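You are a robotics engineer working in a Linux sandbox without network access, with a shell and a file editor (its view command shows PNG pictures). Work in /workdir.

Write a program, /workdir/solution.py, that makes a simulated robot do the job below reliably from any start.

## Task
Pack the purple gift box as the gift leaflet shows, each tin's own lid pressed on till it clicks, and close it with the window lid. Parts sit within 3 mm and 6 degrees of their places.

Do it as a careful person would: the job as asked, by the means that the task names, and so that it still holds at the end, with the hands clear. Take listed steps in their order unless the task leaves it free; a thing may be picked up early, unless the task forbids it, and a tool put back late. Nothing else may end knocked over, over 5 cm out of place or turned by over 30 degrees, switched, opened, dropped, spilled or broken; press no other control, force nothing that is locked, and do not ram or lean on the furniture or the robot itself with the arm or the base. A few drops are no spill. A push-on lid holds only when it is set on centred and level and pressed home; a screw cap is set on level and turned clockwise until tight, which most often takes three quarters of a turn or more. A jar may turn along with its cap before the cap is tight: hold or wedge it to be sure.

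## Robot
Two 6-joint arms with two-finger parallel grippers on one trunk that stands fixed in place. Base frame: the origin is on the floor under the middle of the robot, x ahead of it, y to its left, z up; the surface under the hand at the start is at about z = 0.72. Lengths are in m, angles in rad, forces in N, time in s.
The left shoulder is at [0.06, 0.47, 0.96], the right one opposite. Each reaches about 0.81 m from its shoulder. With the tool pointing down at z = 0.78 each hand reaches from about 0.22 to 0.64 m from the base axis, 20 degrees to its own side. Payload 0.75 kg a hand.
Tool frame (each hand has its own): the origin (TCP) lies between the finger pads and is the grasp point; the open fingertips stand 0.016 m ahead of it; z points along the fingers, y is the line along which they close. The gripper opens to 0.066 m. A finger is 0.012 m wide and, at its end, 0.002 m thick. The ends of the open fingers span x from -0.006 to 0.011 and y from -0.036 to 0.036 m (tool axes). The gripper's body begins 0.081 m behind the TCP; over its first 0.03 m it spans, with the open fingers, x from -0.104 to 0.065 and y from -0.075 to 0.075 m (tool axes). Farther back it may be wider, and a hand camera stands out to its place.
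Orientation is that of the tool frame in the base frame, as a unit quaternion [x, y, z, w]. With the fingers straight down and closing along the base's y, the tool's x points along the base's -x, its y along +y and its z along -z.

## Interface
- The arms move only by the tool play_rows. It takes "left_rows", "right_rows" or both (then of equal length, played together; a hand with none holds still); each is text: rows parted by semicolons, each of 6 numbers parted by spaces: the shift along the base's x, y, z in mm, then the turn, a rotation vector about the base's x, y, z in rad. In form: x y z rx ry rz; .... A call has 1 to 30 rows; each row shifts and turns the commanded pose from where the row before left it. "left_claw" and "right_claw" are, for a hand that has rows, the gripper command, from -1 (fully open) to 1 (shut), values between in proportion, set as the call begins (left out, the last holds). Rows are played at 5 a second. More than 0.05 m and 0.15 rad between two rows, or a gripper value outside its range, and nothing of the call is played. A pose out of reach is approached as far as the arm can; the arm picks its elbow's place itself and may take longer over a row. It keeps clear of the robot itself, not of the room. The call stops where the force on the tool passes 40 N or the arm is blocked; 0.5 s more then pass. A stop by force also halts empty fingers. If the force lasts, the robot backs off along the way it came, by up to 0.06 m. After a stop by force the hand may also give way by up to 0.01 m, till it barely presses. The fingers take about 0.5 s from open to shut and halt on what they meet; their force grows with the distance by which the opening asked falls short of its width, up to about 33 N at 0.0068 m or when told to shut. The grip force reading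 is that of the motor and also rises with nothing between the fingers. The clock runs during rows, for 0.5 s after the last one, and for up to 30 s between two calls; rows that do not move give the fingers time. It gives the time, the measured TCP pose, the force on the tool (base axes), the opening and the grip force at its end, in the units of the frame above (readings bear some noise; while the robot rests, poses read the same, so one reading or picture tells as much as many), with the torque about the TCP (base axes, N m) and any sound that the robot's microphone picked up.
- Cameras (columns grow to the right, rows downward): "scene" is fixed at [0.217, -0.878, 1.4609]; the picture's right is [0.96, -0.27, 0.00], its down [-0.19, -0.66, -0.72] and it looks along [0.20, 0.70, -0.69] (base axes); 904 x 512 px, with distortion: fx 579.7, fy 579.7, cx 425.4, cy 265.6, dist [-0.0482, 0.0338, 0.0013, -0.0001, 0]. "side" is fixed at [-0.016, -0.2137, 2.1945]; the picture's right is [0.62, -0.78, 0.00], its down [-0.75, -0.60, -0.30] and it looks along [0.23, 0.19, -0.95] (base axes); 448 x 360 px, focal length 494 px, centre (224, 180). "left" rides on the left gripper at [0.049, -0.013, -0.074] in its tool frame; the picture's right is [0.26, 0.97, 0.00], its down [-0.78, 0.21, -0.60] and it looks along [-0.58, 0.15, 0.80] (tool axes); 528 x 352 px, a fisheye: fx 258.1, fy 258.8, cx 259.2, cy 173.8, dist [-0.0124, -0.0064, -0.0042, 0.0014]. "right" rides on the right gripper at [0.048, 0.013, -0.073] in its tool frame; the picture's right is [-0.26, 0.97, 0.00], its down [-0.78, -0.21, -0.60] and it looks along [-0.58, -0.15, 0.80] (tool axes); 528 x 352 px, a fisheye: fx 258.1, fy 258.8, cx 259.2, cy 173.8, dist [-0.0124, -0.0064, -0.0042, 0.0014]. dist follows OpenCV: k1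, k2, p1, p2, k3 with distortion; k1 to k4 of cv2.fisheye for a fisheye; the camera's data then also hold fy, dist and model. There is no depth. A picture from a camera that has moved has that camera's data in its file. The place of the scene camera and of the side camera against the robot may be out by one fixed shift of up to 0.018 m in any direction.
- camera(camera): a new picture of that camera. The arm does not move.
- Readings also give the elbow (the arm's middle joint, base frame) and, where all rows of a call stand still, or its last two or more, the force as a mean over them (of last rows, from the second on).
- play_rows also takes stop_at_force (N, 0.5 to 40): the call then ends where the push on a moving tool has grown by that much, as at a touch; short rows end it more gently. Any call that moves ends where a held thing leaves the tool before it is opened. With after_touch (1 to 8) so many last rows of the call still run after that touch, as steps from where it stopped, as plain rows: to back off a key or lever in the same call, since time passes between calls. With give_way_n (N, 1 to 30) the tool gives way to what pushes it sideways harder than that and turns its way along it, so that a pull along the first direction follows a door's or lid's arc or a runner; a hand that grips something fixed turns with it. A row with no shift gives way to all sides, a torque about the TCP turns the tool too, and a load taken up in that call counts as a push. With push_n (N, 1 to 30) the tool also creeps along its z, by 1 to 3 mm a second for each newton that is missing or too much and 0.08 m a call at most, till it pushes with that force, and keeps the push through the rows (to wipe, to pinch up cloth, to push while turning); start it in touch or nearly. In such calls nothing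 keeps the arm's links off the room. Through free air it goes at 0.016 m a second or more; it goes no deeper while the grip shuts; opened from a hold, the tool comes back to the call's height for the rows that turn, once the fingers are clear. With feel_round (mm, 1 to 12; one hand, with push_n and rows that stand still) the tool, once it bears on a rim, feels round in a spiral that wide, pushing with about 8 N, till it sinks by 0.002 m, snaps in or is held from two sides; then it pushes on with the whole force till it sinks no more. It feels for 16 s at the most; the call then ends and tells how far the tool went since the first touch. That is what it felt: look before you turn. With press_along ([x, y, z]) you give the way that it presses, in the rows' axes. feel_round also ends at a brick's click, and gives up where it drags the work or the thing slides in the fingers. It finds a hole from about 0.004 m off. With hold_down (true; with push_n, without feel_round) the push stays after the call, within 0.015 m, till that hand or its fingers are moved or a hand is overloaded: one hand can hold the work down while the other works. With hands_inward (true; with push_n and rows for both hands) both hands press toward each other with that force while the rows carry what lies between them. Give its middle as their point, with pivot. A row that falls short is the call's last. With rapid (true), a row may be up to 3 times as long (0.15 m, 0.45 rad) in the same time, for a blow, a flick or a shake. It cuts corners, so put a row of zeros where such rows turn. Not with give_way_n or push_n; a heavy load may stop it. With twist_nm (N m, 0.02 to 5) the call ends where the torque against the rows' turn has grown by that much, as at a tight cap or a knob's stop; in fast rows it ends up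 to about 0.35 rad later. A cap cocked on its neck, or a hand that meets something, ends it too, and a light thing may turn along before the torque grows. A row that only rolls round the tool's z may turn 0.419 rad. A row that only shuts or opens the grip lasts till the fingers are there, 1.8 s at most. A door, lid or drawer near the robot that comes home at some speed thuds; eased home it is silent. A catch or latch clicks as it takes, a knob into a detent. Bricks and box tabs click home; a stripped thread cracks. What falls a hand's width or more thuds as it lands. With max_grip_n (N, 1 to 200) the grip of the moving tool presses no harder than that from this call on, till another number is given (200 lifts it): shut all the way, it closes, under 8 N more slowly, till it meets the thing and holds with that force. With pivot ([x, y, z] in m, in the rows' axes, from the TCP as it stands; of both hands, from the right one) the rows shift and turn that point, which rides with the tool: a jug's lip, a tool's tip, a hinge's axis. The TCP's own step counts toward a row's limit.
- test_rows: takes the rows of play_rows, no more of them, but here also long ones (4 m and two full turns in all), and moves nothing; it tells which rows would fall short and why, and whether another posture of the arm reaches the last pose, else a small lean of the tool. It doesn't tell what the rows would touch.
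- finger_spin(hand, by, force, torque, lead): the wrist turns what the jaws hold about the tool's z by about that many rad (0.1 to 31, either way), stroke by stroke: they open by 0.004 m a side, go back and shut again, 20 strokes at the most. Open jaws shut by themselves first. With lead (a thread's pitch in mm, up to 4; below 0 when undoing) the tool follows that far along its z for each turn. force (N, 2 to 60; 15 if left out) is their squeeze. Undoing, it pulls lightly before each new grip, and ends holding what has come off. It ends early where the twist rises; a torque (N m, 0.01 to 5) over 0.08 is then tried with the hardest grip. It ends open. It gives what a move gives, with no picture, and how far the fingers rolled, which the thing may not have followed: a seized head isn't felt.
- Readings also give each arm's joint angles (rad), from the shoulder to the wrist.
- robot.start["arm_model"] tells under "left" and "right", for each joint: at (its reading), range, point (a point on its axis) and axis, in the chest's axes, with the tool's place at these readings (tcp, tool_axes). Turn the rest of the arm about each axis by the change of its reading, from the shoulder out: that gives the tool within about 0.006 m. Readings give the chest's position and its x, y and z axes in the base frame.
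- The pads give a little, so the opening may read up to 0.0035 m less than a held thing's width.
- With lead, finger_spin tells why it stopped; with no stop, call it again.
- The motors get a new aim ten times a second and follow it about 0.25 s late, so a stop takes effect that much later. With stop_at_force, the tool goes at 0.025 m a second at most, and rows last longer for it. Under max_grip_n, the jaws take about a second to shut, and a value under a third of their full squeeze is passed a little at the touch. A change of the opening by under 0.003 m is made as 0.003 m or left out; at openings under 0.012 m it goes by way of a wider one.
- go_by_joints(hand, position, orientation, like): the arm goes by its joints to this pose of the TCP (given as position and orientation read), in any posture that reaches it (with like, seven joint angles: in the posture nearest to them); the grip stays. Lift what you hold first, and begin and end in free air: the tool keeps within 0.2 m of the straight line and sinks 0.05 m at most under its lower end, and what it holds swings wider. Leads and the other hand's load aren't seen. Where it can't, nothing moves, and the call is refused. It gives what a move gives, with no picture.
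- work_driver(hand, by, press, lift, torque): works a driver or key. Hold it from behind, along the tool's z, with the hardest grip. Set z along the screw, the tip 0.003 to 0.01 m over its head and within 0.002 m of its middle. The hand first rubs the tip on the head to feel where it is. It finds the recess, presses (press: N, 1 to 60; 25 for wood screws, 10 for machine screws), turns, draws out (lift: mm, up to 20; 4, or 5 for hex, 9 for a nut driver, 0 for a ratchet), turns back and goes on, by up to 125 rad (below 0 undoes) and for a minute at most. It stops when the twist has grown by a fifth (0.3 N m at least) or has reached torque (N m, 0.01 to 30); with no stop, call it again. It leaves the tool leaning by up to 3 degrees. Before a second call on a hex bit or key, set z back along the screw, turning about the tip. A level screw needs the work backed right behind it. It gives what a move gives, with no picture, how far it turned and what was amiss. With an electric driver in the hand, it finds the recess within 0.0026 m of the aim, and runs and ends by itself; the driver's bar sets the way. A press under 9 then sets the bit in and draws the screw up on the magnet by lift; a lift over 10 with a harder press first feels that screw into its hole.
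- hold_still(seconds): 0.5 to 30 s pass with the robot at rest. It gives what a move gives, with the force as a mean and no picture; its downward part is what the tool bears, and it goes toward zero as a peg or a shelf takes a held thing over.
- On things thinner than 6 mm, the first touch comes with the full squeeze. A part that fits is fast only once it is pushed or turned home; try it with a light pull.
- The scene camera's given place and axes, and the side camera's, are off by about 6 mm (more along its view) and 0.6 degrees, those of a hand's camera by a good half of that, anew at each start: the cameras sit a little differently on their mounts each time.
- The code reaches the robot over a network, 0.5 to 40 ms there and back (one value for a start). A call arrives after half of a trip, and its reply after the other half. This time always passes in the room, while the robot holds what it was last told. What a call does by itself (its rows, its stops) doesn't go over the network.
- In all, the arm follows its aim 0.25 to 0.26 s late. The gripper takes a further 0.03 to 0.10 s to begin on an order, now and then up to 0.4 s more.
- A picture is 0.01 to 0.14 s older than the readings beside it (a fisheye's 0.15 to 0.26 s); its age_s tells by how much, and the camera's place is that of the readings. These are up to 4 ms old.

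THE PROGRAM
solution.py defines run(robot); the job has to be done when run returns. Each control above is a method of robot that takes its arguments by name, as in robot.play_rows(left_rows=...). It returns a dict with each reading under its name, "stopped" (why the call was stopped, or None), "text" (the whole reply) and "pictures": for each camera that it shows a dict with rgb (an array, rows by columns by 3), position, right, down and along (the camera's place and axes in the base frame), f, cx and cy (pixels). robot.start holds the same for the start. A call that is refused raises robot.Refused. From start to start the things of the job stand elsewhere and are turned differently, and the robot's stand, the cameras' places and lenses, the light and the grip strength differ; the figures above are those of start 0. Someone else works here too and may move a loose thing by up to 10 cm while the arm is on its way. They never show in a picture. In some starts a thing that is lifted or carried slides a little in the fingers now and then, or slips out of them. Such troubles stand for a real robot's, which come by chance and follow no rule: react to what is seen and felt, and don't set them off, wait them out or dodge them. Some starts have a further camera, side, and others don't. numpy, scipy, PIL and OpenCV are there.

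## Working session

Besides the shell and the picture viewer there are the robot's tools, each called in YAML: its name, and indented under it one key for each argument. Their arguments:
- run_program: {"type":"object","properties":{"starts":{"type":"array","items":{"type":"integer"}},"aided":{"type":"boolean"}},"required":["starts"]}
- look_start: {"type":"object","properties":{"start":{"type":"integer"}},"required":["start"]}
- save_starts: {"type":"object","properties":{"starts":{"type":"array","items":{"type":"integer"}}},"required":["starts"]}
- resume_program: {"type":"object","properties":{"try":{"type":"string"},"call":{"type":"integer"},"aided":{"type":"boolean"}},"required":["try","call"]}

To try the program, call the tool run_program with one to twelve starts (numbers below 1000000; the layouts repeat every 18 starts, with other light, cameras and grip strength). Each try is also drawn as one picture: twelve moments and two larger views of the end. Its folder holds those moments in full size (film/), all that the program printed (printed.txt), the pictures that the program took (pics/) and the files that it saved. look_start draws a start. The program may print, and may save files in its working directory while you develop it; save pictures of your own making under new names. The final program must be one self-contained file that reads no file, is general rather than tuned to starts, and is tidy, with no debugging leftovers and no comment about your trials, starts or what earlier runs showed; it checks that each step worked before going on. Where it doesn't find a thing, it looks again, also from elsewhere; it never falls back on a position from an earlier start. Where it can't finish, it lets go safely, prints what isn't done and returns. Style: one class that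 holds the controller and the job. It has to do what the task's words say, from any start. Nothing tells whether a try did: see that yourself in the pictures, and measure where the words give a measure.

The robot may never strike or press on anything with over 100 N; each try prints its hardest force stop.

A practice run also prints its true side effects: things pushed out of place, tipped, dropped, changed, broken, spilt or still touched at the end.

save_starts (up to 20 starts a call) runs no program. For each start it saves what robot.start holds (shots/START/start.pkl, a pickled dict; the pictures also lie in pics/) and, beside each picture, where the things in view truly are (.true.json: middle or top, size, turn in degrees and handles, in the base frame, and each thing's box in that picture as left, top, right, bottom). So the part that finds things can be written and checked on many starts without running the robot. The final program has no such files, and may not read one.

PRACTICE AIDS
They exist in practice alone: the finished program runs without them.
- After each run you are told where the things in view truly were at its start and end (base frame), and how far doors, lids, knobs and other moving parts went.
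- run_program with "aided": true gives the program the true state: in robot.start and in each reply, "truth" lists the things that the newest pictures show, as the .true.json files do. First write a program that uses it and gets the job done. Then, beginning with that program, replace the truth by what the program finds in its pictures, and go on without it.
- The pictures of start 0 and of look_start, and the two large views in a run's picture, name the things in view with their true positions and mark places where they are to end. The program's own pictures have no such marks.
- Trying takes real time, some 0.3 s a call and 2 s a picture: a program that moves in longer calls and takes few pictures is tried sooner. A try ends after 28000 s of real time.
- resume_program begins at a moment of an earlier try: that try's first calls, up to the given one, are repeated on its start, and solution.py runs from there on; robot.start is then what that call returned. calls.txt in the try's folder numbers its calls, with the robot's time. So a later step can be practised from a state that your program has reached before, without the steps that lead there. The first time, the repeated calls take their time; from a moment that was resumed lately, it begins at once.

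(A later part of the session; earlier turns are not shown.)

run_program:
  starts: [36,39,41,42,44,46,48,31,50,33,35,79]
  aided: true

```text
start 36: the simulator could not run this start; take another

start 39: the simulator could not run this start; take another

start 41: the program ran to its end; ended at 1112 s after 680 calls; force stops 0; side effects: none; picture: runs/022_start41/film.png
truly, at the start (base frame, m): purple gift box middle [0.483, 0.055, 0.73], turned -93.0 degrees; gold gift candle middle [0.493, -0.295, 0.745], turned -90.0 degrees; black gift candle middle [0.465, -0.394, 0.739], turned -75.0 degrees; silver gift candle middle [0.61, -0.318, 0.745], turned 67.0 degrees; red tea light cup middle [0.302, 0.45, 0.734], turned 119.0 degrees; tea light refill middle [0.399, 0.489, 0.739], turned 49.0 degrees; red tea light cup middle [0.312, 0.385, 0.734], turned -2.0 degrees; tea light refill middle [0.381, 0.383, 0.74], turned -2.0 degrees; red tea light cup middle [0.31, 0.314, 0.734], turned -2.0 degrees; tea light refill middle [0.379, 0.312, 0.74], turned -2.0 degrees; red tea light cup middle [0.336, 0.237, 0.734], turned 50.0 degrees; tea light refill middle [0.404, 0.217, 0.74], turned -16.0 degrees; pink wax melt middle [0.491, -0.125, 0.735], turned 0.0 degrees; green wax melt middle [0.436, -0.098, 0.735], turned -21.0 degrees; orange wax melt middle [0.692, -0.181, 0.73], turned 30.0 degrees; blue match tube middle [0.344, -0.303, 0.747], turned -41.0 degrees
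truly, at the end (base frame, m): purple gift box middle [0.324, 0.04, 0.73], turned -91.0 degrees; gold gift candle middle [0.37, 0.108, 0.744], turned -16.0 degrees; black gift candle middle [0.368, 0.04, 0.744], turned -32.0 degrees; silver gift candle middle [0.365, -0.03, 0.744], turned 95.0 degrees; red tea light cup middle [0.31, -0.036, 0.733], turned 67.0 degrees; tea light refill middle [0.31, -0.035, 0.742], turned -12.0 degrees; red tea light cup middle [0.312, 0.016, 0.733], turned -41.0 degrees; tea light refill middle [0.312, 0.015, 0.742], turned -47.0 degrees; red tea light cup middle [0.312, 0.066, 0.733], turned -27.0 degrees; tea light refill middle [0.312, 0.066, 0.742], turned -33.0 degrees; red tea light cup middle [0.313, 0.117, 0.733], turned 43.0 degrees; tea light refill middle [0.313, 0.117, 0.742], turned -53.0 degrees; pink wax melt middle [0.27, 0.118, 0.734], turned 44.0 degrees; green wax melt middle [0.268, 0.067, 0.734], turned -49.0 degrees; orange wax melt middle [0.267, 0.016, 0.734], turned -93.0 degrees; blue match tube middle [0.266, -0.036, 0.746], turned -64.0 degrees
The box is packed and closed.

start 42: the program ran to its end; ended at 1334 s after 788 calls; force stops 0; side effects: none; picture: runs/022_start42/film.png
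truly, at the start (base frame, m): purple gift box middle [0.409, 0.067, 0.73], turned 160.0 degrees; gold gift candle middle [0.425, -0.383, 0.739], turned -72.0 degrees; black gift candle middle [0.356, -0.295, 0.745], turned -90.0 degrees; silver gift candle middle [0.565, -0.342, 0.745], turned 28.0 degrees; red tea light cup middle [0.269, 0.478, 0.734], turned -137.0 degrees; tea light refill middle [0.355, 0.486, 0.739], turned 99.0 degrees; red tea light cup middle [0.258, 0.382, 0.734], turned 140.0 degrees; tea light refill middle [0.341, 0.381, 0.74], turned 0.0 degrees; red tea light cup middle [0.242, 0.307, 0.733], turned 129.0 degrees; tea light refill middle [0.341, 0.31, 0.74], turned 0.0 degrees; red tea light cup middle [0.272, 0.239, 0.734], turned 0.0 degrees; tea light refill middle [0.341, 0.239, 0.74], turned 0.0 degrees; pink wax melt middle [0.428, -0.086, 0.733], turned 56.0 degrees; green wax melt middle [0.344, -0.086, 0.733], turned -153.0 degrees; orange wax melt middle [0.62, -0.211, 0.73], turned -29.0 degrees; blue match tube middle [0.271, -0.27, 0.747], turned -169.0 degrees
truly, at the end (base frame, m): purple gift box middle [0.35, 0.043, 0.73], turned 176.0 degrees; gold gift candle middle [0.416, -0.005, 0.744], turned -42.0 degrees; black gift candle middle [0.347, 0.0, 0.744], turned -97.0 degrees; silver gift candle middle [0.279, 0.005, 0.744], turned 22.0 degrees; red tea light cup middle [0.275, 0.062, 0.733], turned -172.0 degrees; tea light refill middle [0.275, 0.062, 0.742], turned 57.0 degrees; red tea light cup middle [0.326, 0.057, 0.733], turned 112.0 degrees; tea light refill middle [0.326, 0.058, 0.742], turned -19.0 degrees; red tea light cup middle [0.376, 0.054, 0.733], turned 141.0 degrees; tea light refill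 middle [0.376, 0.054, 0.742], turned -5.0 degrees; red tea light cup middle [0.427, 0.05, 0.733], turned -163.0 degrees; tea light refill middle [0.426, 0.05, 0.742], turned 48.0 degrees; pink wax melt middle [0.431, 0.093, 0.734], turned 156.0 degrees; green wax melt middle [0.379, 0.097, 0.734], turned 152.0 degrees; orange wax melt middle [0.328, 0.102, 0.734], turned 18.0 degrees; blue match tube middle [0.277, 0.105, 0.746], turned 78.0 degrees
Mishap: the right arm stopped: stopped in row 6 (right hand): the held thing left the tool; the commanded pose is now the measured one
Mishap: the black tin has caught on the rim
The box is packed and closed.

start 44: the program ran to its end; ended at 1132 s after 687 calls; force stops 0; side effects: none; picture: runs/022_start44/film.png
truly, at the start (base frame, m): purple gift box middle [0.462, 0.01, 0.73], turned 168.0 degrees; gold gift candle middle [0.401, -0.339, 0.745], turned -113.0 degrees; black gift candle middle [0.36, -0.435, 0.739], turned 4.0 degrees; silver gift candle middle [0.58, -0.345, 0.745], turned -90.0 degrees; red tea light cup middle [0.322, 0.402, 0.734], turned 0.0 degrees; tea light refill middle [0.391, 0.402, 0.74], turned 0.0 degrees; red tea light cup middle [0.282, 0.337, 0.732], turned -176.0 degrees; tea light refill middle [0.391, 0.331, 0.74], turned 0.0 degrees; red tea light cup middle [0.322, 0.26, 0.734], turned 0.0 degrees; tea light refill middle [0.382, 0.269, 0.74], turned -174.0 degrees; red tea light cup middle [0.322, 0.189, 0.734], turned 0.0 degrees; tea light refill middle [0.391, 0.189, 0.74], turned 0.0 degrees; pink wax melt middle [0.461, -0.17, 0.735], turned 111.0 degrees; green wax melt middle [0.402, -0.175, 0.735], turned 0.0 degrees; orange wax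 melt middle [0.634, -0.211, 0.733], turned -43.0 degrees; blue match tube middle [0.328, -0.283, 0.747], turned 107.0 degrees
truly, at the end (base frame, m): purple gift box middle [0.35, 0.006, 0.73], turned -178.0 degrees; gold gift candle middle [0.421, -0.036, 0.744], turned -103.0 degrees; black gift candle middle [0.352, -0.038, 0.744], turned 42.0 degrees; silver gift candle middle [0.283, -0.04, 0.744], turned -104.0 degrees; red tea light cup middle [0.274, 0.016, 0.733], turned -12.0 degrees; tea light refill middle [0.274, 0.017, 0.742], turned 5.0 degrees; red tea light cup middle [0.325, 0.017, 0.733], turned 82.0 degrees; tea light refill middle [0.325, 0.016, 0.742], turned -29.0 degrees; red tea light cup middle [0.376, 0.018, 0.733], turned -13.0 degrees; tea light refill middle [0.376, 0.018, 0.742], turned 165.0 degrees; red tea light cup middle [0.426, 0.02, 0.733], turned 39.0 degrees; tea light refill middle [0.427, 0.02, 0.742], turned -11.0 degrees; pink wax melt middle [0.426, 0.065, 0.734], turned 129.0 degrees; green wax melt middle [0.374, 0.063, 0.734], turned 40.0 degrees; orange wax melt middle [0.324, 0.061, 0.734], turned -26.0 degrees; blue match tube middle [0.272, 0.059, 0.746], turned 167.0 degrees
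The box is packed and closed.

start 46: the program ran to its end; ended at 1124 s after 666 calls; force stops 0; side effects: none; picture: runs/022_start46/film.png
truly, at the start (base frame, m): purple gift box middle [0.438, -0.002, 0.73], turned -9.0 degrees; gold gift candle middle [0.493, -0.345, 0.745], turned -90.0 degrees; black gift candle middle [0.41, -0.402, 0.743], turned 174.0 degrees; silver gift candle middle [0.594, -0.403, 0.743], turned -151.0 degrees; red tea light cup middle [0.294, 0.419, 0.734], turned 116.0 degrees; tea light refill middle [0.391, 0.402, 0.74], turned 0.0 degrees; red tea light cup middle [0.298, 0.35, 0.734], turned -87.0 degrees; tea light refill middle [0.391, 0.331, 0.74], turned 0.0 degrees; red tea light cup middle [0.322, 0.26, 0.734], turned 0.0 degrees; tea light refill middle [0.391, 0.26, 0.74], turned 0.0 degrees; red tea light cup middle [0.29, 0.151, 0.732], turned -63.0 degrees; tea light refill middle [0.532, 0.152, 0.738], turned -15.0 degrees; pink wax melt middle [0.491, -0.175, 0.735], turned 0.0 degrees; green wax melt middle [0.436, -0.176, 0.735], turned -115.0 degrees; orange wax melt middle [0.68, -0.254, 0.73], turned -123.0 degrees; blue match tube middle [0.336, -0.376, 0.747], turned 177.0 degrees
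truly, at the end (base frame, m): purple gift box middle [0.345, -0.026, 0.73], turned 1.0 degrees; gold gift candle middle [0.276, 0.017, 0.744], turned -23.0 degrees; black gift candle middle [0.344, 0.018, 0.744], turned -144.0 degrees; silver gift candle middle [0.413, 0.019, 0.744], turned -103.0 degrees; red tea light cup middle [0.421, -0.037, 0.733], turned -35.0 degrees; tea light refill middle [0.421, -0.038, 0.742], turned 30.0 degrees; red tea light cup middle [0.37, -0.038, 0.733], turned 156.0 degrees; tea light refill middle [0.37, -0.038, 0.742], turned -30.0 degrees; red tea light cup middle [0.32, -0.039, 0.733], turned -13.0 degrees; tea light refill middle [0.269, -0.039, 0.742], turned -36.0 degrees; red tea light cup middle [0.269, -0.039, 0.733], turned -59.0 degrees; tea light refill middle [0.32, -0.039, 0.742], turned -68.0 degrees; pink wax melt middle [0.268, -0.083, 0.734], turned 53.0 degrees; green wax melt middle [0.32, -0.083, 0.734], turned -98.0 degrees; orange wax melt middle [0.37, -0.082, 0.734], turned -55.0 degrees; blue match tube middle [0.422, -0.082, 0.746], turned -153.0 degrees
The box is packed and closed.

start 48: the program ran to its end; ended at 1125 s after 670 calls; force stops 0; side effects: none; picture: runs/022_start48/film.png
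truly, at the start (base frame, m): purple gift box middle [0.52, 0.0, 0.73], turned -90.0 degrees; gold gift candle middle [0.508, -0.43, 0.739], turned 85.0 degrees; black gift candle middle [0.422, -0.444, 0.739], turned -82.0 degrees; silver gift candle middle [0.659, -0.334, 0.745], turned -129.0 degrees; red tea light cup middle [0.361, 0.422, 0.734], turned 121.0 degrees; tea light refill middle [0.453, 0.432, 0.74], turned 147.0 degrees; red tea light cup middle [0.357, 0.329, 0.734], turned 5.0 degrees; tea light refill middle [0.485, 0.346, 0.74], turned -83.0 degrees; red tea light cup middle [0.363, 0.259, 0.734], turned 5.0 degrees; tea light refill middle [0.431, 0.264, 0.74], turned 5.0 degrees; red tea light cup middle [0.388, 0.166, 0.734], turned -159.0 degrees; tea light refill middle [0.474, 0.16, 0.738], turned -117.0 degrees; pink wax melt middle [0.541, -0.175, 0.735], turned 0.0 degrees; green wax melt middle [0.439, -0.157, 0.735], turned 47.0 degrees; orange wax melt middle [0.59, -0.147, 0.735], turned 65.0 degrees; blue match tube middle [0.38, -0.364, 0.747], turned 28.0 degrees
truly, at the end (base frame, m): purple gift box middle [0.379, -0.012, 0.73], turned -87.0 degrees; gold gift candle middle [0.42, 0.059, 0.744], turned 155.0 degrees; black gift candle middle [0.423, -0.009, 0.744], turned -39.0 degrees; silver gift candle middle [0.427, -0.078, 0.744], turned -109.0 degrees; red tea light cup middle [0.371, -0.089, 0.733], turned 145.0 degrees; tea light refill middle [0.37, -0.089, 0.742], turned 98.0 degrees; red tea light cup middle [0.369, -0.037, 0.733], turned -23.0 degrees; tea light refill middle [0.369, -0.038, 0.742], turned -128.0 degrees; red tea light cup middle [0.366, 0.014, 0.733], turned -12.0 degrees; tea light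 refill middle [0.366, 0.014, 0.742], turned -23.0 degrees; red tea light cup middle [0.363, 0.064, 0.733], turned -168.0 degrees; tea light refill middle [0.363, 0.063, 0.742], turned -177.0 degrees; pink wax melt middle [0.32, 0.063, 0.734], turned 3.0 degrees; green wax melt middle [0.322, 0.011, 0.734], turned 52.0 degrees; orange wax melt middle [0.324, -0.039, 0.734], turned 76.0 degrees; blue match tube middle [0.327, -0.09, 0.746], turned 62.0 degrees
The box is packed and closed.

start 31: the program ran to its end; ended at 1113 s after 681 calls; force stops 0; side effects: none; picture: runs/022_start31/film.png
truly, at the start (base frame, m): purple gift box middle [0.461, 0.012, 0.73], turned 30.0 degrees; gold gift candle middle [0.443, -0.345, 0.745], turned -90.0 degrees; black gift candle middle [0.383, -0.434, 0.739], turned -75.0 degrees; silver gift candle middle [0.554, -0.341, 0.745], turned -164.0 degrees; red tea light cup middle [0.27, 0.433, 0.734], turned -79.0 degrees; tea light refill middle [0.341, 0.402, 0.74], turned 0.0 degrees; red tea light cup middle [0.272, 0.331, 0.734], turned 0.0 degrees; tea light refill middle [0.341, 0.331, 0.74], turned 0.0 degrees; red tea light cup middle [0.272, 0.26, 0.734], turned 0.0 degrees; tea light refill middle [0.341, 0.26, 0.74], turned 0.0 degrees; red tea light cup middle [0.265, 0.165, 0.734], turned -155.0 degrees; tea light refill middle [0.341, 0.189, 0.74], turned 0.0 degrees; pink wax melt middle [0.441, -0.175, 0.735], turned 0.0 degrees; green wax melt middle [0.37, -0.174, 0.735], turned 150.0 degrees; orange wax melt middle [0.555, -0.165, 0.735], turned 87.0 degrees; blue match tube middle [0.292, -0.4, 0.744], turned 61.0 degrees
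truly, at the end (base frame, m): purple gift box middle [0.35, 0.007, 0.73], turned 33.0 degrees; gold gift candle middle [0.268, 0.005, 0.744], turned -121.0 degrees; black gift candle middle [0.326, 0.044, 0.744], turned -29.0 degrees; silver gift candle middle [0.384, 0.081, 0.744], turned -129.0 degrees; red tea light cup middle [0.42, 0.038, 0.733], turned 144.0 degrees; tea light refill middle [0.42, 0.038, 0.742], turned -38.0 degrees; red tea light cup middle [0.377, 0.011, 0.733], turned -89.0 degrees; tea light refill middle [0.377, 0.011, 0.742], turned -28.0 degrees; red tea light cup middle [0.334, -0.017, 0.733], turned -28.0 degrees; tea light refill middle [0.334, -0.018, 0.742], turned -21.0 degrees; red tea light cup middle [0.291, -0.045, 0.733], turned -148.0 degrees; tea light refill middle [0.291, -0.044, 0.742], turned -48.0 degrees; pink wax melt middle [0.316, -0.082, 0.734], turned 49.0 degrees; green wax melt middle [0.359, -0.055, 0.734], turned -172.0 degrees; orange wax melt middle [0.401, -0.026, 0.734], turned 144.0 degrees; blue match tube middle [0.444, 0.001, 0.746], turned -122.0 degrees
Mishap: the silver lid isn't where it was
The box is packed and closed.

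start 50: the simulator could not run this start; take another

start 33: the program ran to its end; ended at 1080 s after 664 calls; force stops 0; side effects: none; picture: runs/022_start33/film.png
truly, at the start (base frame, m): purple gift box middle [0.442, -0.105, 0.73], turned -174.0 degrees; gold gift candle middle [0.475, -0.49, 0.745], turned -151.0 degrees; black gift candle middle [0.351, -0.52, 0.739], turned 143.0 degrees; silver gift candle middle [0.563, -0.461, 0.745], turned -94.0 degrees; red tea light cup middle [0.288, 0.329, 0.733], turned 141.0 degrees; tea light refill middle [0.391, 0.302, 0.74], turned 0.0 degrees; red tea light cup middle [0.314, 0.252, 0.734], turned -165.0 degrees; tea light refill middle [0.454, 0.149, 0.74], turned -62.0 degrees; red tea light cup middle [0.282, 0.158, 0.732], turned -139.0 degrees; tea light refill middle [0.391, 0.16, 0.74], turned 0.0 degrees; red tea light cup middle [0.36, 0.072, 0.734], turned 42.0 degrees; tea light refill middle [0.461, 0.048, 0.737], turned 68.0 degrees; pink wax melt middle [0.443, -0.283, 0.735], turned 148.0 degrees; green wax melt middle [0.387, -0.245, 0.734], turned 167.0 degrees; orange wax melt middle [0.543, -0.306, 0.735], turned -41.0 degrees; blue match tube middle [0.328, -0.27, 0.747], turned -7.0 degrees
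truly, at the end (base frame, m): purple gift box middle [0.355, -0.047, 0.73], turned 173.0 degrees; gold gift candle middle [0.419, -0.099, 0.744], turned -111.0 degrees; black gift candle middle [0.35, -0.091, 0.744], turned -174.0 degrees; silver gift candle middle [0.282, -0.083, 0.744], turned -88.0 degrees; red tea light cup middle [0.281, -0.026, 0.733], turned -122.0 degrees; tea light refill middle [0.282, -0.026, 0.742], turned 15.0 degrees; red tea light cup middle [0.332, -0.033, 0.733], turned -152.0 degrees; tea light refill middle [0.332, -0.033, 0.742], turned -84.0 degrees; red tea light cup middle [0.382, -0.039, 0.733], turned 98.0 degrees; tea light refill middle [0.382, -0.038, 0.742], turned -3.0 degrees; red tea light cup middle [0.433, -0.044, 0.733], turned 12.0 degrees; tea light refill middle [0.433, -0.044, 0.742], turned 77.0 degrees; pink wax melt middle [0.437, -0.001, 0.734], turned 178.0 degrees; green wax melt middle [0.387, 0.005, 0.734], turned -134.0 degrees; orange wax melt middle [0.337, 0.011, 0.734], turned 5.0 degrees; blue match tube middle [0.286, 0.017, 0.746], turned 30.0 degrees
The box is packed and closed.

start 35: the program ran to its end; ended at 1134 s after 710 calls; force stops 0; side effects: none; picture: runs/022_start35/film.png
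truly, at the start (base frame, m): purple gift box middle [0.449, 0.003, 0.73], turned -87.0 degrees; gold gift candle middle [0.493, -0.345, 0.745], turned -90.0 degrees; black gift candle middle [0.4, -0.367, 0.745], turned -159.0 degrees; silver gift candle middle [0.608, -0.374, 0.745], turned 177.0 degrees; red tea light cup middle [0.299, 0.411, 0.734], turned -152.0 degrees; tea light refill middle [0.384, 0.396, 0.74], turned -1.0 degrees; red tea light cup middle [0.313, 0.326, 0.734], turned -1.0 degrees; tea light refill middle [0.382, 0.325, 0.74], turned -1.0 degrees; red tea light cup middle [0.312, 0.255, 0.734], turned -1.0 degrees; tea light refill middle [0.381, 0.254, 0.74], turned -1.0 degrees; red tea light cup middle [0.291, 0.159, 0.734], turned 82.0 degrees; tea light refill middle [0.457, 0.193, 0.74], turned 53.0 degrees; pink wax melt middle [0.464, -0.167, 0.735], turned -113.0 degrees; green wax melt middle [0.402, -0.175, 0.735], turned 0.0 degrees; orange wax melt middle [0.614, -0.22, 0.735], turned 174.0 degrees; blue match tube middle [0.328, -0.345, 0.747], turned -90.0 degrees
truly, at the end (base frame, m): purple gift box middle [0.334, -0.013, 0.73], turned -86.0 degrees; gold gift candle middle [0.372, 0.059, 0.744], turned -82.0 degrees; black gift candle middle [0.377, -0.009, 0.744], turned -122.0 degrees; silver gift candle middle [0.383, -0.078, 0.744], turned -150.0 degrees; red tea light cup middle [0.328, -0.091, 0.733], turned -114.0 degrees; tea light refill middle [0.327, -0.091, 0.742], turned -3.0 degrees; red tea light cup middle [0.325, -0.039, 0.733], turned -39.0 degrees; tea light refill middle [0.325, -0.04, 0.742], turned -34.0 degrees; red tea light cup middle [0.321, 0.011, 0.733], turned -18.0 degrees; tea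 light refill middle [0.322, 0.011, 0.742], turned -26.0 degrees; red tea light cup middle [0.316, 0.062, 0.733], turned 71.0 degrees; tea light refill middle [0.316, 0.062, 0.742], turned 55.0 degrees; pink wax melt middle [0.273, 0.058, 0.734], turned -142.0 degrees; green wax melt middle [0.277, 0.009, 0.734], turned -17.0 degrees; orange wax melt middle [0.28, -0.042, 0.734], turned 156.0 degrees; blue match tube middle [0.284, -0.094, 0.746], turned -27.0 degrees
Mishap: the right arm stopped: stopped in row 10 (right hand): the held thing left the tool; the commanded pose is now the measured one
Mishap: the silver lid isn't where it was
The box is packed and closed.

start 79: the program ran to its end; ended at 1689 s after 993 calls; force stops 0; side effects: none; picture: runs/022_start79/film.png
truly, at the start (base frame, m): purple gift box middle [0.585, -0.101, 0.73], turned -173.0 degrees; gold gift candle middle [0.569, -0.534, 0.739], turned 110.0 degrees; black gift candle middle [0.516, -0.431, 0.745], turned -91.0 degrees; silver gift candle middle [0.706, -0.468, 0.745], turned -103.0 degrees; red tea light cup middle [0.398, 0.319, 0.734], turned -70.0 degrees; tea light refill middle [0.477, 0.308, 0.74], turned 3.0 degrees; red tea light cup middle [0.412, 0.233, 0.734], turned 3.0 degrees; tea light refill middle [0.48, 0.25, 0.74], turned 32.0 degrees; red tea light cup middle [0.416, 0.162, 0.734], turned 3.0 degrees; tea light refill middle [0.485, 0.166, 0.74], turned 3.0 degrees; red tea light cup middle [0.409, 0.056, 0.733], turned 19.0 degrees; tea light refill middle [0.489, 0.095, 0.74], turned 3.0 degrees; pink wax melt middle [0.605, -0.264, 0.735], turned -1.0 degrees; green wax melt middle [0.549, -0.252, 0.735], turned 180.0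 degrees; orange wax melt middle [0.718, -0.247, 0.735], turned -17.0 degrees; blue match tube middle [0.447, -0.374, 0.747], turned -22.0 degrees
truly, at the end (base frame, m): purple gift box middle [0.465, -0.04, 0.73], turned 176.0 degrees; gold gift candle middle [0.53, -0.088, 0.744], turned 134.0 degrees; black gift candle middle [0.461, -0.085, 0.744], turned -121.0 degrees; silver gift candle middle [0.392, -0.08, 0.744], turned -141.0 degrees; red tea light cup middle [0.389, -0.024, 0.733], turned -125.0 degrees; tea light refill middle [0.39, -0.024, 0.742], turned 15.0 degrees; red tea light cup middle [0.44, -0.027, 0.733], turned -36.0 degrees; tea light refill middle [0.44, -0.028, 0.742], turned -7.0 degrees; red tea light cup middle [0.491, -0.03, 0.733], turned -31.0 degrees; tea light refill middle [0.492, -0.03, 0.742], turned -32.0 degrees; red tea light cup middle [0.542, -0.033, 0.733], turned 55.0 degrees; tea light refill middle [0.542, -0.033, 0.742], turned -30.0 degrees; pink wax melt middle [0.544, 0.01, 0.734], turned 31.0 degrees; green wax melt middle [0.494, 0.014, 0.734], turned -148.0 degrees; orange wax melt middle [0.443, 0.016, 0.734], turned 118.0 degrees; blue match tube middle [0.392, 0.02, 0.746], turned 14.0 degrees
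Mishap: the pink melt isn't where it was
Mishap: the black lid has caught on the rim
Mishap: the black lid has caught on the rim
Mishap: the black lid has caught on the rim
Mishap: the black lid has caught on the rim
The box is packed and closed.
```

```bash
cd /workdir; python3 tmp/sumry.py 022 2>&1 | grep -v " 0.00 0\.[5-9].*:: \([LR]0.[0-9]* s0.[5-9][0-9] \(t0.[0-9]* \)\?\)*|[0-2]\.[0-9] \(w \)\?d[3-9]" | grep -v " 0.00 0\.[5-9].*|[0-2]\.[0-9] \(w \)\?d1[0-3]" | grep -v "dragged\|real\|cover plan\|closed? \[ *-\?[0-9][0-9][0-9]" | sed 's/0.72[58], 0 :://; s/\([0-9]\.[0-9][0-9][0-9]\)[0-9]*/\1/g' | cut -c1-190
```

```text
== 022_start31
74 red cup 0.00 0.76  L-0.15 s0.70 t0.31 |3.4 w d5.7 
110 green melt 0.00 0.59  R0.00 s0.57 |0.4 h(0.8,-0.2,71,0.55) d4.7 
122 blue tube 0.00 0.57  R0.15 s0.31 h(10.3,-5.0,259,0.22) |1.2 d6.2 
158 R0.30 s0.09  MISHAP the silver lid isn't where it was
inspect  0.00/0.85 0.00/0.86 0.00/0.79 0.00/0.82 0.00/0.77 0.00/0.72 0.00/0.77 0.00/0.67 0.00/0.68 0.02/0.57 0.00/0.69
183  down [ 1.7  0.7 -2.   6.8  7.3 -0.2]
184  closed? [ 1.1  0.2 -0.9] 0.020 0.005
== 022_start33
62 red cup 0.00 0.79  L-0.30 s0.70 t0.21 |1.7 d6.6 
74 red cup 0.00 0.72  L-0.15 s0.71 t0.23 |2.3 w d6.5 
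111 green melt 0.00 0.64  R0.00 s0.55 t0.45 R0.00 s0.56 t0.45 |1.5 h(1.2,-0.5,76,0.59) d3.7 
160 black lid 0.00 0.62 :: R0.30 s0.73 R0.00 s0.63 |3.3 w d8.9 
inspect  0.00/0.76 0.00/0.75 0.00/0.88 0.00/0.88 0.00/0.72 0.00/0.72 0.00/0.73 0.00/0.59 0.00/0.68 0.00/0.67 0.00/0.68
178 w  down [-0.6 -0.8 -2.1  2.1 -3.5 10.3]
179  closed? [ 0.6 -1.1 -0.2] 0.016 0.013
== 022_start35
68 red cup 0.00 0.74  L0.00 s0.70 |1.2 w h(1.8,-3.7,9,0.70) d2.5 
92 refill 0.00 0.85  L0.00 s0.79 |3.0 w d9.8 
106 pink melt 0.00 0.63  R0.00 s0.58 |0.5 h(1.5,-0.0,77,0.56) d4.0 
126 R0.15 s0.73  !! stopped in row 10 (right hand): the held thing left the tool; the commanded pose is now the measured one ['stopped in row 10 (right hand): the held
126  MISHAP the right arm stopped: stopped in row 10 (right hand): the held thing left the tool; the commanded pose is now the measured one
168 black lid 0.01 0.58 :: R0.42 s0.71 R0.00 s0.68 h(-2.1,2.4,-8,0.58) |0.9 w d9.9 
170 R0.00 s0.10  MISHAP the silver lid isn't where it was
inspect  0.00/0.89 0.00/0.88 0.00/0.86 0.00/0.84 0.00/0.74 0.01/0.72 0.00/0.75 0.01/0.59 0.00/0.77 0.02/0.66 0.01/0.65
192  down [-0.8 -1.2 -2.1  1.6 -7.6  6. ]
193  closed? [-1.1 -0.3 -2.6] 0.026 0.005
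== 022_start41
162 black lid 0.00 0.60 :: R0.15 s0.60 |0.8 w w d8.8 
inspect  0.00/0.86 0.00/0.86 0.00/0.87 0.00/0.88 0.00/0.74 0.02/0.66 0.01/0.73 0.05/0.53 0.00/0.72 0.00/0.63 0.00/0.63
180  down [-0.2 -0.9 -1.5 -2.8 -7.  -0.2]
181  closed? [-0.7 -0.6 -1.5] 0.017 0.002
== 022_start42
54 red cup 0.00 0.75  L-0.15 s0.63 |2.0 w d6.8 
63 red cup 0.00 0.74  L-0.30 s0.69 t0.31 L0.00 s0.72 |2.0 w d6.1 
71 red cup 0.00 0.74  L-0.15 s0.66 |0.8 h(0.9,-2.6,-2,0.64) d1.2 |1.6 w d3.2 
77 red cup 0.00 0.73  L-0.15 s0.70 |1.2 d6.9 
128 orange melt 0.00 0.65  R0.30 s0.62 h(-4.9,1.5,7,0.51) |2.0 h(-1.1,-0.5,-107,0.68) d1.9 |2.4 w h(-0.0,-0.3,53,0.66) d4.5 
134 blue tube 0.00 0.65  R-0.30 s0.69 h(0.7,3.1,2,0.65) |2.0 w d4.4 
141 gold tin 0.00 0.71  R0.00 s0.77 |3.5 w d5.1 
143 R0.00 s0.79  !! stopped in row 6 (right hand): the held thing left the tool; the commanded pose is now the measured one ['stopped in row 6 (right hand): the held t
143  MISHAP the right arm stopped: stopped in row 6 (right hand): the held thing left the tool; the commanded pose is now the measured one
153 R0.00 s0.53 h(-2.8,-0.6,-1,0.45) |1.5 h(-3.9,-1.9,-226,0.48) d2.1  MISHAP the black tin has caught on the rim
185 black lid 0.00 0.63 :: R0.52 s0.76 h(3.7,-4.5,-1,0.42) R0.00 s0.69 |0.4 w d9.6 
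inspect  0.00/0.79 0.00/0.68 0.00/0.88 0.00/0.89 0.00/0.76 0.00/0.75 0.00/0.75 0.00/0.67 0.00/0.66 0.04/0.58 0.00/0.59
203 w  down [  0.5   1.8  -1.8 -21.   10.5   3.1]
204  closed? [-0.1  1.2 -1.4] 0.005 -0.000
== 022_start44
69 red cup 0.00 0.76  L-0.15 s0.71 t0.20 L-0.30 s0.72 t0.19 |1.6 d6.2 
75 red cup 0.00 0.70  L-0.15 s0.71 |1.9 d6.8 
122 orange melt 0.00 0.64  R0.30 s0.59 t0.28 R0.60 s0.60 t0.28 L0.00 s0.64 s0.62 |2.2 w d5.5 
130 blue tube 0.00 0.50  R0.00 s0.50 h(5.7,-0.4,84,0.38) |0.6 w d-5.1 h(-0.0,0.5,-8,0.28) |0.3 w w w h(0.3,-0.6,74,0.42) d2.6 
151 silver tin 0.00 0.57  R0.00 s0.59 h(-1.1,2.4,1,0.51) |0.7 d6.6 
157 gold lid 0.00 0.71 :: R0.00 s0.79 |1.0 w w h(0.8,-0.4,110,0.67) d5.3 
167 black lid 0.00 0.56 :: R0.30 s0.67 h(4.7,-4.4,-3,0.60) R0.00 s0.62 h(-1.3,0.4,-96,0.46) |1.8 w h(-0.1,0.7,-78,0.59) d5.5 
inspect  0.00/0.80 0.00/0.75 0.00/0.88 0.00/0.88 0.00/0.76 0.00/0.73 0.00/0.76 0.00/0.57 0.00/0.70 0.00/0.60 0.00/0.64
185 w  down [ 0.3  1.3  4.  -5.9  1.1 -9.9]
186  closed? [ 1.3  1.9 -1.2] 0.011 -0.012
== 022_start46
68 red cup 0.00 0.77  L-0.15 s0.72 |1.4 w d5.6 
74 red cup 0.00 0.75  L-0.30 s0.71 t0.28 |3.0 w d6.2 
80 refill 0.00 0.45  L0.00 s0.77 |2.8 w h(-3.5,-0.6,-245,0.67) d6.9 
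98 refill 0.00 0.86  L0.15 s0.74 |3.1 w h(0.9,-0.6,78,0.59) d7.7 
inspect  0.00/0.89 0.00/0.89 0.00/0.72 0.00/0.75 0.00/0.78 0.02/0.71 0.01/0.74 0.00/0.66 0.04/0.63 0.00/0.62 0.00/0.64
179  down [ 0.1 -1.3 -0.3 -1.6 -0.9 -0.2]
180  closed? [ 1.4  0.2 -0.7] 0.013 -0.003
== 022_start48
74 red cup 0.00 0.73  L0.15 s0.71 |4.1 w d6.4 
92 refill 0.00 0.86  L0.00 s0.81 |2.6 w h(-3.0,0.4,-194,0.63) d7.7 
inspect  0.00/0.87 0.00/0.87 0.00/0.81 0.00/0.85 0.01/0.70 0.01/0.75 0.00/0.77 0.00/0.66 0.00/0.73 0.00/0.66 0.00/0.70
179  down [ 0.8 -2.3 -2.3 -6.2  5.4 -4.7]
180  closed? [-1.1 -1.9 -1. ] 0.005 0.005
== 022_start79
52 red cup 0.00 0.72  R0.15 s0.72 t0.26 |2.3 w h(-1.4,0.6,-80,0.66) d4.3 
114 R0.15 s0.13  MISHAP the pink melt isn't where it was
131 green melt 0.00 0.59  R0.00 s0.49 |0.8 d5.2 
181 R0.42 s0.66 R0.00 s0.65 |0.4 w h(0.4,-0.7,-361,0.56) d0.5  MISHAP the black lid has caught on the rim
187 R0.00 s0.57 |0.6 w h(1.9,-0.8,-244,0.59) d2.7  MISHAP the black lid has caught on the rim
194 R0.00 s0.70 s0.67 |1.4 w h(1.1,0.0,-251,0.56) d4.4  MISHAP the black lid has caught on the rim
200 R0.00 s0.65 |0.6 w h(1.3,-0.5,-232,0.61) d2.7  MISHAP the black lid has caught on the rim
211 black lid 0.00 0.52 :: R0.00 s0.68 h(0.7,0.9,-199,0.59) |1.1 w w w d4.8 |1.3 w w d6.0 
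inspect  0.00/0.80 0.05/0.69 0.00/0.89 0.00/0.87 0.00/0.75 0.00/0.74 0.01/0.73 0.02/0.59 0.00/0.65 0.05/0.58 0.00/0.68
225  pull 0.784 0.090 0.749 0.008
232 w  down [-0.9  0.6 -3.1 15.1 -2.8 -1.9]
233  closed? [ 0.8  0.5 -1.5] 0.012 0.006
```

```bash
cd /workdir && ls && wc -l src/*.py && cat build.sh && ls runs | tail -30
```

```text
__pycache__
bak
build.sh
pics
runs
shots
solution.py
src
start0
tmp
   248 src/a_head.py
   273 src/b_arm.py
   313 src/c_box.py
   152 src/d_survey.py
   136 src/e_parts.py
   222 src/f_plan.py
   242 src/g_handle.py
   173 src/h_cover.py
   152 src/i_job.py
    29 src/x1.py
    36 src/x2.py
    37 src/x3.py
    32 src/x4.py
    65 src/x5.py
   117 src/x6.py
    19 src/x7.py
    18 src/x8.py
    13 src/x9.py
     1 src/xx.py
    45 src/z_dev.py
  2323 total
#!/bin/bash
cd /workdir; cat src/[a-m]_*.py src/z_dev.py src/$1.py > solution.py; python3 -m py_compile solution.py
017_start24
017_start25
017_start26
017_start28
017_start30
017_start32
018_start18
018_start25
019_start19
019_start22
020_start29
020_start34
020_start40
020_start43
021_start27
021_start38
021_start47
021_start61
022_start31
022_start33
022_start35
022_start36
022_start39
022_start41
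022_start42
022_start44
022_start46
022_start48
022_start50
022_start79
```

```bash
cd /workdir && cat src/a_head.py
```

```text
"""Packs the candle gift box as its leaflet shows and closes it with the window lid."""
from collections import namedtuple
from itertools import product

import cv2
import numpy as np
from scipy.spatial.transform import Rotation

HANDS = ("left", "right")
UP = np.array([0.0, 0.0, 1.0])
TABLE = 0.72
MAT = 0.006
TIP = 0.016
OPEN = 0.066
CRUISE = TABLE + 0.12
STAND = 0.19
ATTEMPTS = 7
LEANS, FAR_LEANS = (0.0, 0.15, -0.15, 0.3, -0.3, 0.42), (0.52, 0.6, 0.68, 0.75, 0.82, 0.88)
KNOT_LEANS = (0.0, 0.15, 0.3, 0.42, 0.52, 0.62, 0.7)
TABLE_COLOUR = np.array([0.89, 1.0, 0.86])

# The box, in its own frame: x along the rows, y toward the tins, z = 0 on top of the insert.
INSERT = TABLE + 0.011
FLOOR = -0.006
POCKETS = np.array([[x, 0.0442, 0.0287] for x in (-0.069, 0.0, 0.069)]
                   + [[x, -0.0118, 0.0212] for x in (-0.0765, -0.0255, 0.0255, 0.0765)]
                   + [[x, -0.0557, 0.0156] for x in (-0.0765, -0.0255, 0.0255, 0.0765)])
CARD, WALL, FLANGE = (0.1039, 0.0789, 0.002), (0.1063, 0.0813, 0.0072), (0.1129, 0.0879, -0.0072)

# The window lid, from the middle of its window: half length, half width, depth; half the ribbon's width.
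COVER, RIBBON = (0.1107, 0.0858, 0.053), 0.0092

# Round parts: greatest radius, height, how high the fingertips take them, the grip (N), how high they sit in the part
# under them, how much narrower their top shows on the near side, and their edge circles (height, radius, and 1 if
# seen from outside or -1 if from inside).
Shape = namedtuple("Shape", "radius height tips grip rise inset edges")
CUP = Shape(0.0205, 0.017, 0.0095, 16, 0, 0, [(0.017, 0.0205, 0), (0.017, 0.019, 0), (0.0005, 0.0203, 1)])
REFILL = Shape(0.018, 0.0175, 0.01, 14, 0.0015, 0, [(0.0175, 0.0177, 0), (0.0015, 0.0177, 1)])
MELT = Shape(0.015, 0.019, 0.009, 14, 0, 0, [(0.019, 0.0119, 0), (0.0, 0.0135, 1)])
TUBE = Shape(0.015, 0.042, 0.017, 16, 0, 0, [(0.042, 0.0145, 0), (0.03, 0.015, 1), (0.012, 0.015, 1), (0.001, 0.0149, 1)])
TIN = Shape(0.028, 0.039, 0.019, 25, 0, 0.0005, [(0.039, 0.026, 0), (0.032, 0.0253, -1), (0.028, 0.028, 1)])
LID = Shape(0.0285, 0.012, 0.003, 28, 0.028, 0.0006, [(0.012, 0.0273, 0), (0.001, 0.0283, 1)])

# The parts in the leaflet's order: name, shape, pocket, and the ranges of red and of blue over green on its top.
METALS = ("gold", "black", "silver")
LEAFLET = ([("red cup", CUP, pocket, (1.6, 9.0), (0.6, 1.3)) for pocket in (3, 4, 5, 6)]
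           + [("refill", REFILL, pocket, (0.9, 1.15), (0.78, 1.05)) for pocket in (3, 4, 5, 6)]
           + [("pink melt", MELT, 7, (0.95, 1.5), (0.97, 1.16)), ("green melt", MELT, 8, (0.3, 0.85), (0.2, 0.76)),
              ("orange melt", MELT, 9, (0.95, 2.2), (0.0, 0.74)), ("blue tube", TUBE, 10, (0.2, 0.9), (1.15, 3.0))]
           + [(metal + " tin", TIN, pocket, (0.9, 1.15), (0.76, 1.05)) for pocket, metal in enumerate(METALS)]
           + [(metal + " lid", LID, pocket, (0.9, 1.35), (0.2, 1.08)) for pocket, metal in enumerate(METALS)])

# The map of the table: its middle, half its sides and its step.
MAP = (0.52, 0.0, 0.38, 0.66, 0.002)

# For each joint: half the width of its friction band, and how far it keeps from its ends (rad).
FRICTION = np.array([0.003, 0.019, 0.0065, 0.002, 0.004, 0.004])
JOINT_MARGINS = np.array([0.08, 0.015, 0.08, 0.08, 0.08, 0.08])

# A finger's outline as its camera sees it, from the middle of its pad (tool axes).
FINGER = np.array([[0.0075, -0.0003, 0.0165], [0.0075, 0.0025, 0.0165], [0.015, 0.026, -0.031], [0.03, 0.036, -0.04],
                   [0.035, 0.06, -0.075], [0.0, 0.0, -0.075], [-0.014, -0.0003, -0.045], [-0.006, -0.0003, 0.0165]])


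def turn(vector):
    return cv2.Rodrigues(np.asarray(vector, float))[0]


def turn_of(matrix):
    return Rotation.from_matrix(matrix).as_rotvec()


def frame(matrix, origin):
    result = np.eye(4)
    result[:3, :3], result[:3, 3] = matrix, origin
    return result


def flat(x, y, z, yaw=0.0):
    return frame(turn([0, 0, yaw]), [x, y, z])


def inverse(pose):
    return frame(pose[:3, :3].T, -pose[:3, :3].T @ pose[:3, 3])


def apply(pose, points):
    return np.asarray(points) @ pose[:3, :3].T + pose[:3, 3]


def nudged(pose, step):
    """The pose shifted and turned about its own origin, along the base's axes."""
    return frame(turn(step[3:]) @ pose[:3, :3], pose[:3, 3] + step[:3])


def lifted(pose, height):
    return frame(pose[:3, :3], pose[:3, 3] + height * UP)


def tilt_of(pose):
    return np.arccos(np.clip(pose[2, 2], -1, 1))


def difference(a, b):
    return np.r_[a[:3, 3] - b[:3, 3], turn_of(a[:3, :3] @ b[:3, :3].T)]


def yaw_of(pose):
    return np.arctan2(pose[1, 0], pose[0, 0])


def jaw_yaw(tool):
    return np.arctan2(-tool[0, 1], tool[1, 1])


def wrap(angle, period=2 * np.pi):
    return (angle + period / 2) % period - period / 2


def skew(v):
    return np.array([[0, -v[2], v[1]], [v[2], 0, -v[0]], [-v[1], v[0], 0]])


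def attitude(yaw, lean):
    """Tool axes with level jaws, the fingers leaning from straight down toward the given yaw."""
    cy, sy, cl, sl = np.cos(yaw), np.sin(yaw), np.cos(lean), np.sin(lean)
    return np.array([[-cy * cl, -sy, cy * sl], [-sy * cl, cy, sy * sl], [-sl, 0, -cl]])


def firmness(spread, axes=np.eye(3), lever=np.zeros(3)):
    """Weight of a belief in a pose whose spreads hold along the given axes, at a point off its origin."""
    change = np.block([[axes.T, -axes.T @ skew(lever)], [np.zeros((3, 3)), axes.T]])
    return change.T @ np.diag(np.asarray(spread, float) ** -2) @ change


def ring(count):
    angles = np.arange(count) * 2 * np.pi / count
    return np.c_[np.cos(angles), np.sin(angles), np.zeros(count)]


def polygon(corners, count=6):
    """Points along the sides of a closed figure."""
    return np.concatenate([np.linspace(a, b, count, endpoint=False) for a, b in zip(corners, np.roll(corners, -1, 0))])


def rectangle(half_x, half_y, z=0.0, count=24):
    """Points along a rectangle's sides, short of its corners, and the outward direction at each."""
    outward = np.repeat(ring(4).round(), count, axis=0)
    along = np.cross(UP, outward) * np.tile(np.linspace(-0.95, 0.95, count), 4)[:, None]
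    return (outward + along) * [half_x, half_y, 0] + z * UP, outward


def pixels(view, points):
    """Where points of the base frame show in a picture."""
    p = apply(inverse(view["pose"]), points)
    x, y, z = p[..., 0], p[..., 1], p[..., 2]
    k = view.get("dist", np.zeros(5))
    if view.get("model") == "fisheye":
        r = np.hypot(x, y) + 1e-12
        t = np.arctan2(r, z)
        t2 = np.minimum(t * t, 2.0)
        s = t * (1 + t2 * (k[0] + t2 * (k[1] + t2 * (k[2] + t2 * k[3])))) / r
        a, b = x * s, y * s
    else:
        x, y = x / np.maximum(z, 1e-3), y / np.maximum(z, 1e-3)
        r2 = np.minimum(x * x + y * y, 1.5)
        s = 1 + r2 * (k[0] + r2 * (k[1] + r2 * k[4]))
        a = x * s + 2 * k[2] * x * y + k[3] * (r2 + 2 * x * x)
        b = y * s + k[2] * (r2 + 2 * y * y) + 2 * k[3] * x * y
    return np.stack([view["f"] * a + view["cx"], view.get("fy", view["f"]) * b + view["cy"]], -1)


def sample(image, uv):
    """The image's values at the given places, zero outside it."""
    uv = np.clip(uv, -50, 2000).astype(np.float32)
    grid = uv.reshape(len(uv), -1, 2)
    values = cv2.remap(image, grid[..., 0], grid[..., 1], cv2.INTER_LINEAR)
    return values.reshape(uv.shape[:-1] + image.shape[2:])


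def blank(mask, outline, margin=3):
    corners = [np.round(np.clip(outline, -2000, 2000)).astype(np.int32)]
    cv2.fillPoly(mask, corners, 0)
    cv2.polylines(mask, corners, True, 0, 2 * margin)


def plane(pose, half_x, half_y, step):
    """A grid of points on the xy plane of a frame; rows run along y, columns along x."""
    nx, ny = int(round(half_x / step)), int(round(half_y / step))
    x, y = np.meshgrid(np.arange(-nx, nx + 1) * step, np.arange(-ny, ny + 1) * step)
    return apply(pose, np.stack([x, y, 0 * x], -1))


def disc(radius):
    return cv2.getStructuringElement(cv2.MORPH_ELLIPSE, (2 * int(radius / MAP[4]) + 1,) * 2)


def signed_distance(mask):
    """Distance of each map cell from the mask's border, positive inside."""
    inside, outside = (cv2.distanceTransform(np.uint8(side), cv2.DIST_L2, 5) for side in (mask > 0, mask == 0))
    return np.clip(inside - outside, -500, 500) * MAP[4]


def beyond(pose, halves, points):
    """How far points lie outside a level rectangle."""
    excess = np.abs(apply(inverse(pose), points)[..., :2]) - halves[:2]
    return np.linalg.norm(np.maximum(excess, 0), axis=-1) + np.minimum(excess.max(-1), 0)


def edge_directions(image, softness):
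    """For each pixel, how strong its edge is (up to 1) and which way it runs (as a doubled angle)."""
    dx, dy = cv2.Sobel(image, -1, 1, 0) / 4, cv2.Sobel(image, -1, 0, 1) / 4
    field = np.dstack([(dx * dx - dy * dy).sum(2), (2 * dx * dy).sum(2)])
    size = np.sqrt(np.linalg.norm(field, axis=2, keepdims=True)) + 1e-3
    return field / size / (size + softness)


def materials(image):
    """Masks of the table's green, the mats' cork, the box's purple and the ribbon's yellow."""
    r, g, b = cv2.split(image + 1)
    r, b = r / g, b / g
    green = (r > 0.78) & (r < 0.97) & (b > 0.76) & (b < 0.96) & (g > 25) & (g < 245)
    cork = (r > 1.22) & (r < 1.7) & (b > 0.6) & (b < 0.87) & (g > 18)
    purple = (r > 1.1) & (b > 1.05) & (b > 0.7 * r)
    yellow = (r > 0.95) & (r < 1.35) & (b < 0.7)
    return np.dstack([green, cork, purple, yellow]).astype(np.float32)


class Packer:
    def __init__(self, robot):
        self.robot = robot
        self.reading = robot.start
        self.links, self.command, self.aim, self.bias, self.heading = {}, {}, {}, {}, {}
        self.errors = {hand: np.zeros(12) for hand in HANDS}
        self.sightings = []
        self.places = []
        self.covariance = None
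        self.balance = {}
        self.box = self.cover = self.cover_rest = self.ground = self.station = self.working = self.load = None
        self.clicks = self.scans = 0
        self.mishaps = (RuntimeError, ValueError, cv2.error, robot.Refused)
        self.scenery = np.zeros((0, 4))
        self.parts = [dict(name=name, shape=shape, pocket=pocket, colour=np.array([red, blue]),
                           pose=None, seat=None, pressed=False, tried=[]) for name, shape, pocket, red, blue in LEAFLET]
        for hand in HANDS:
            self.read_links(hand)
            self.adopt_command(hand)
```

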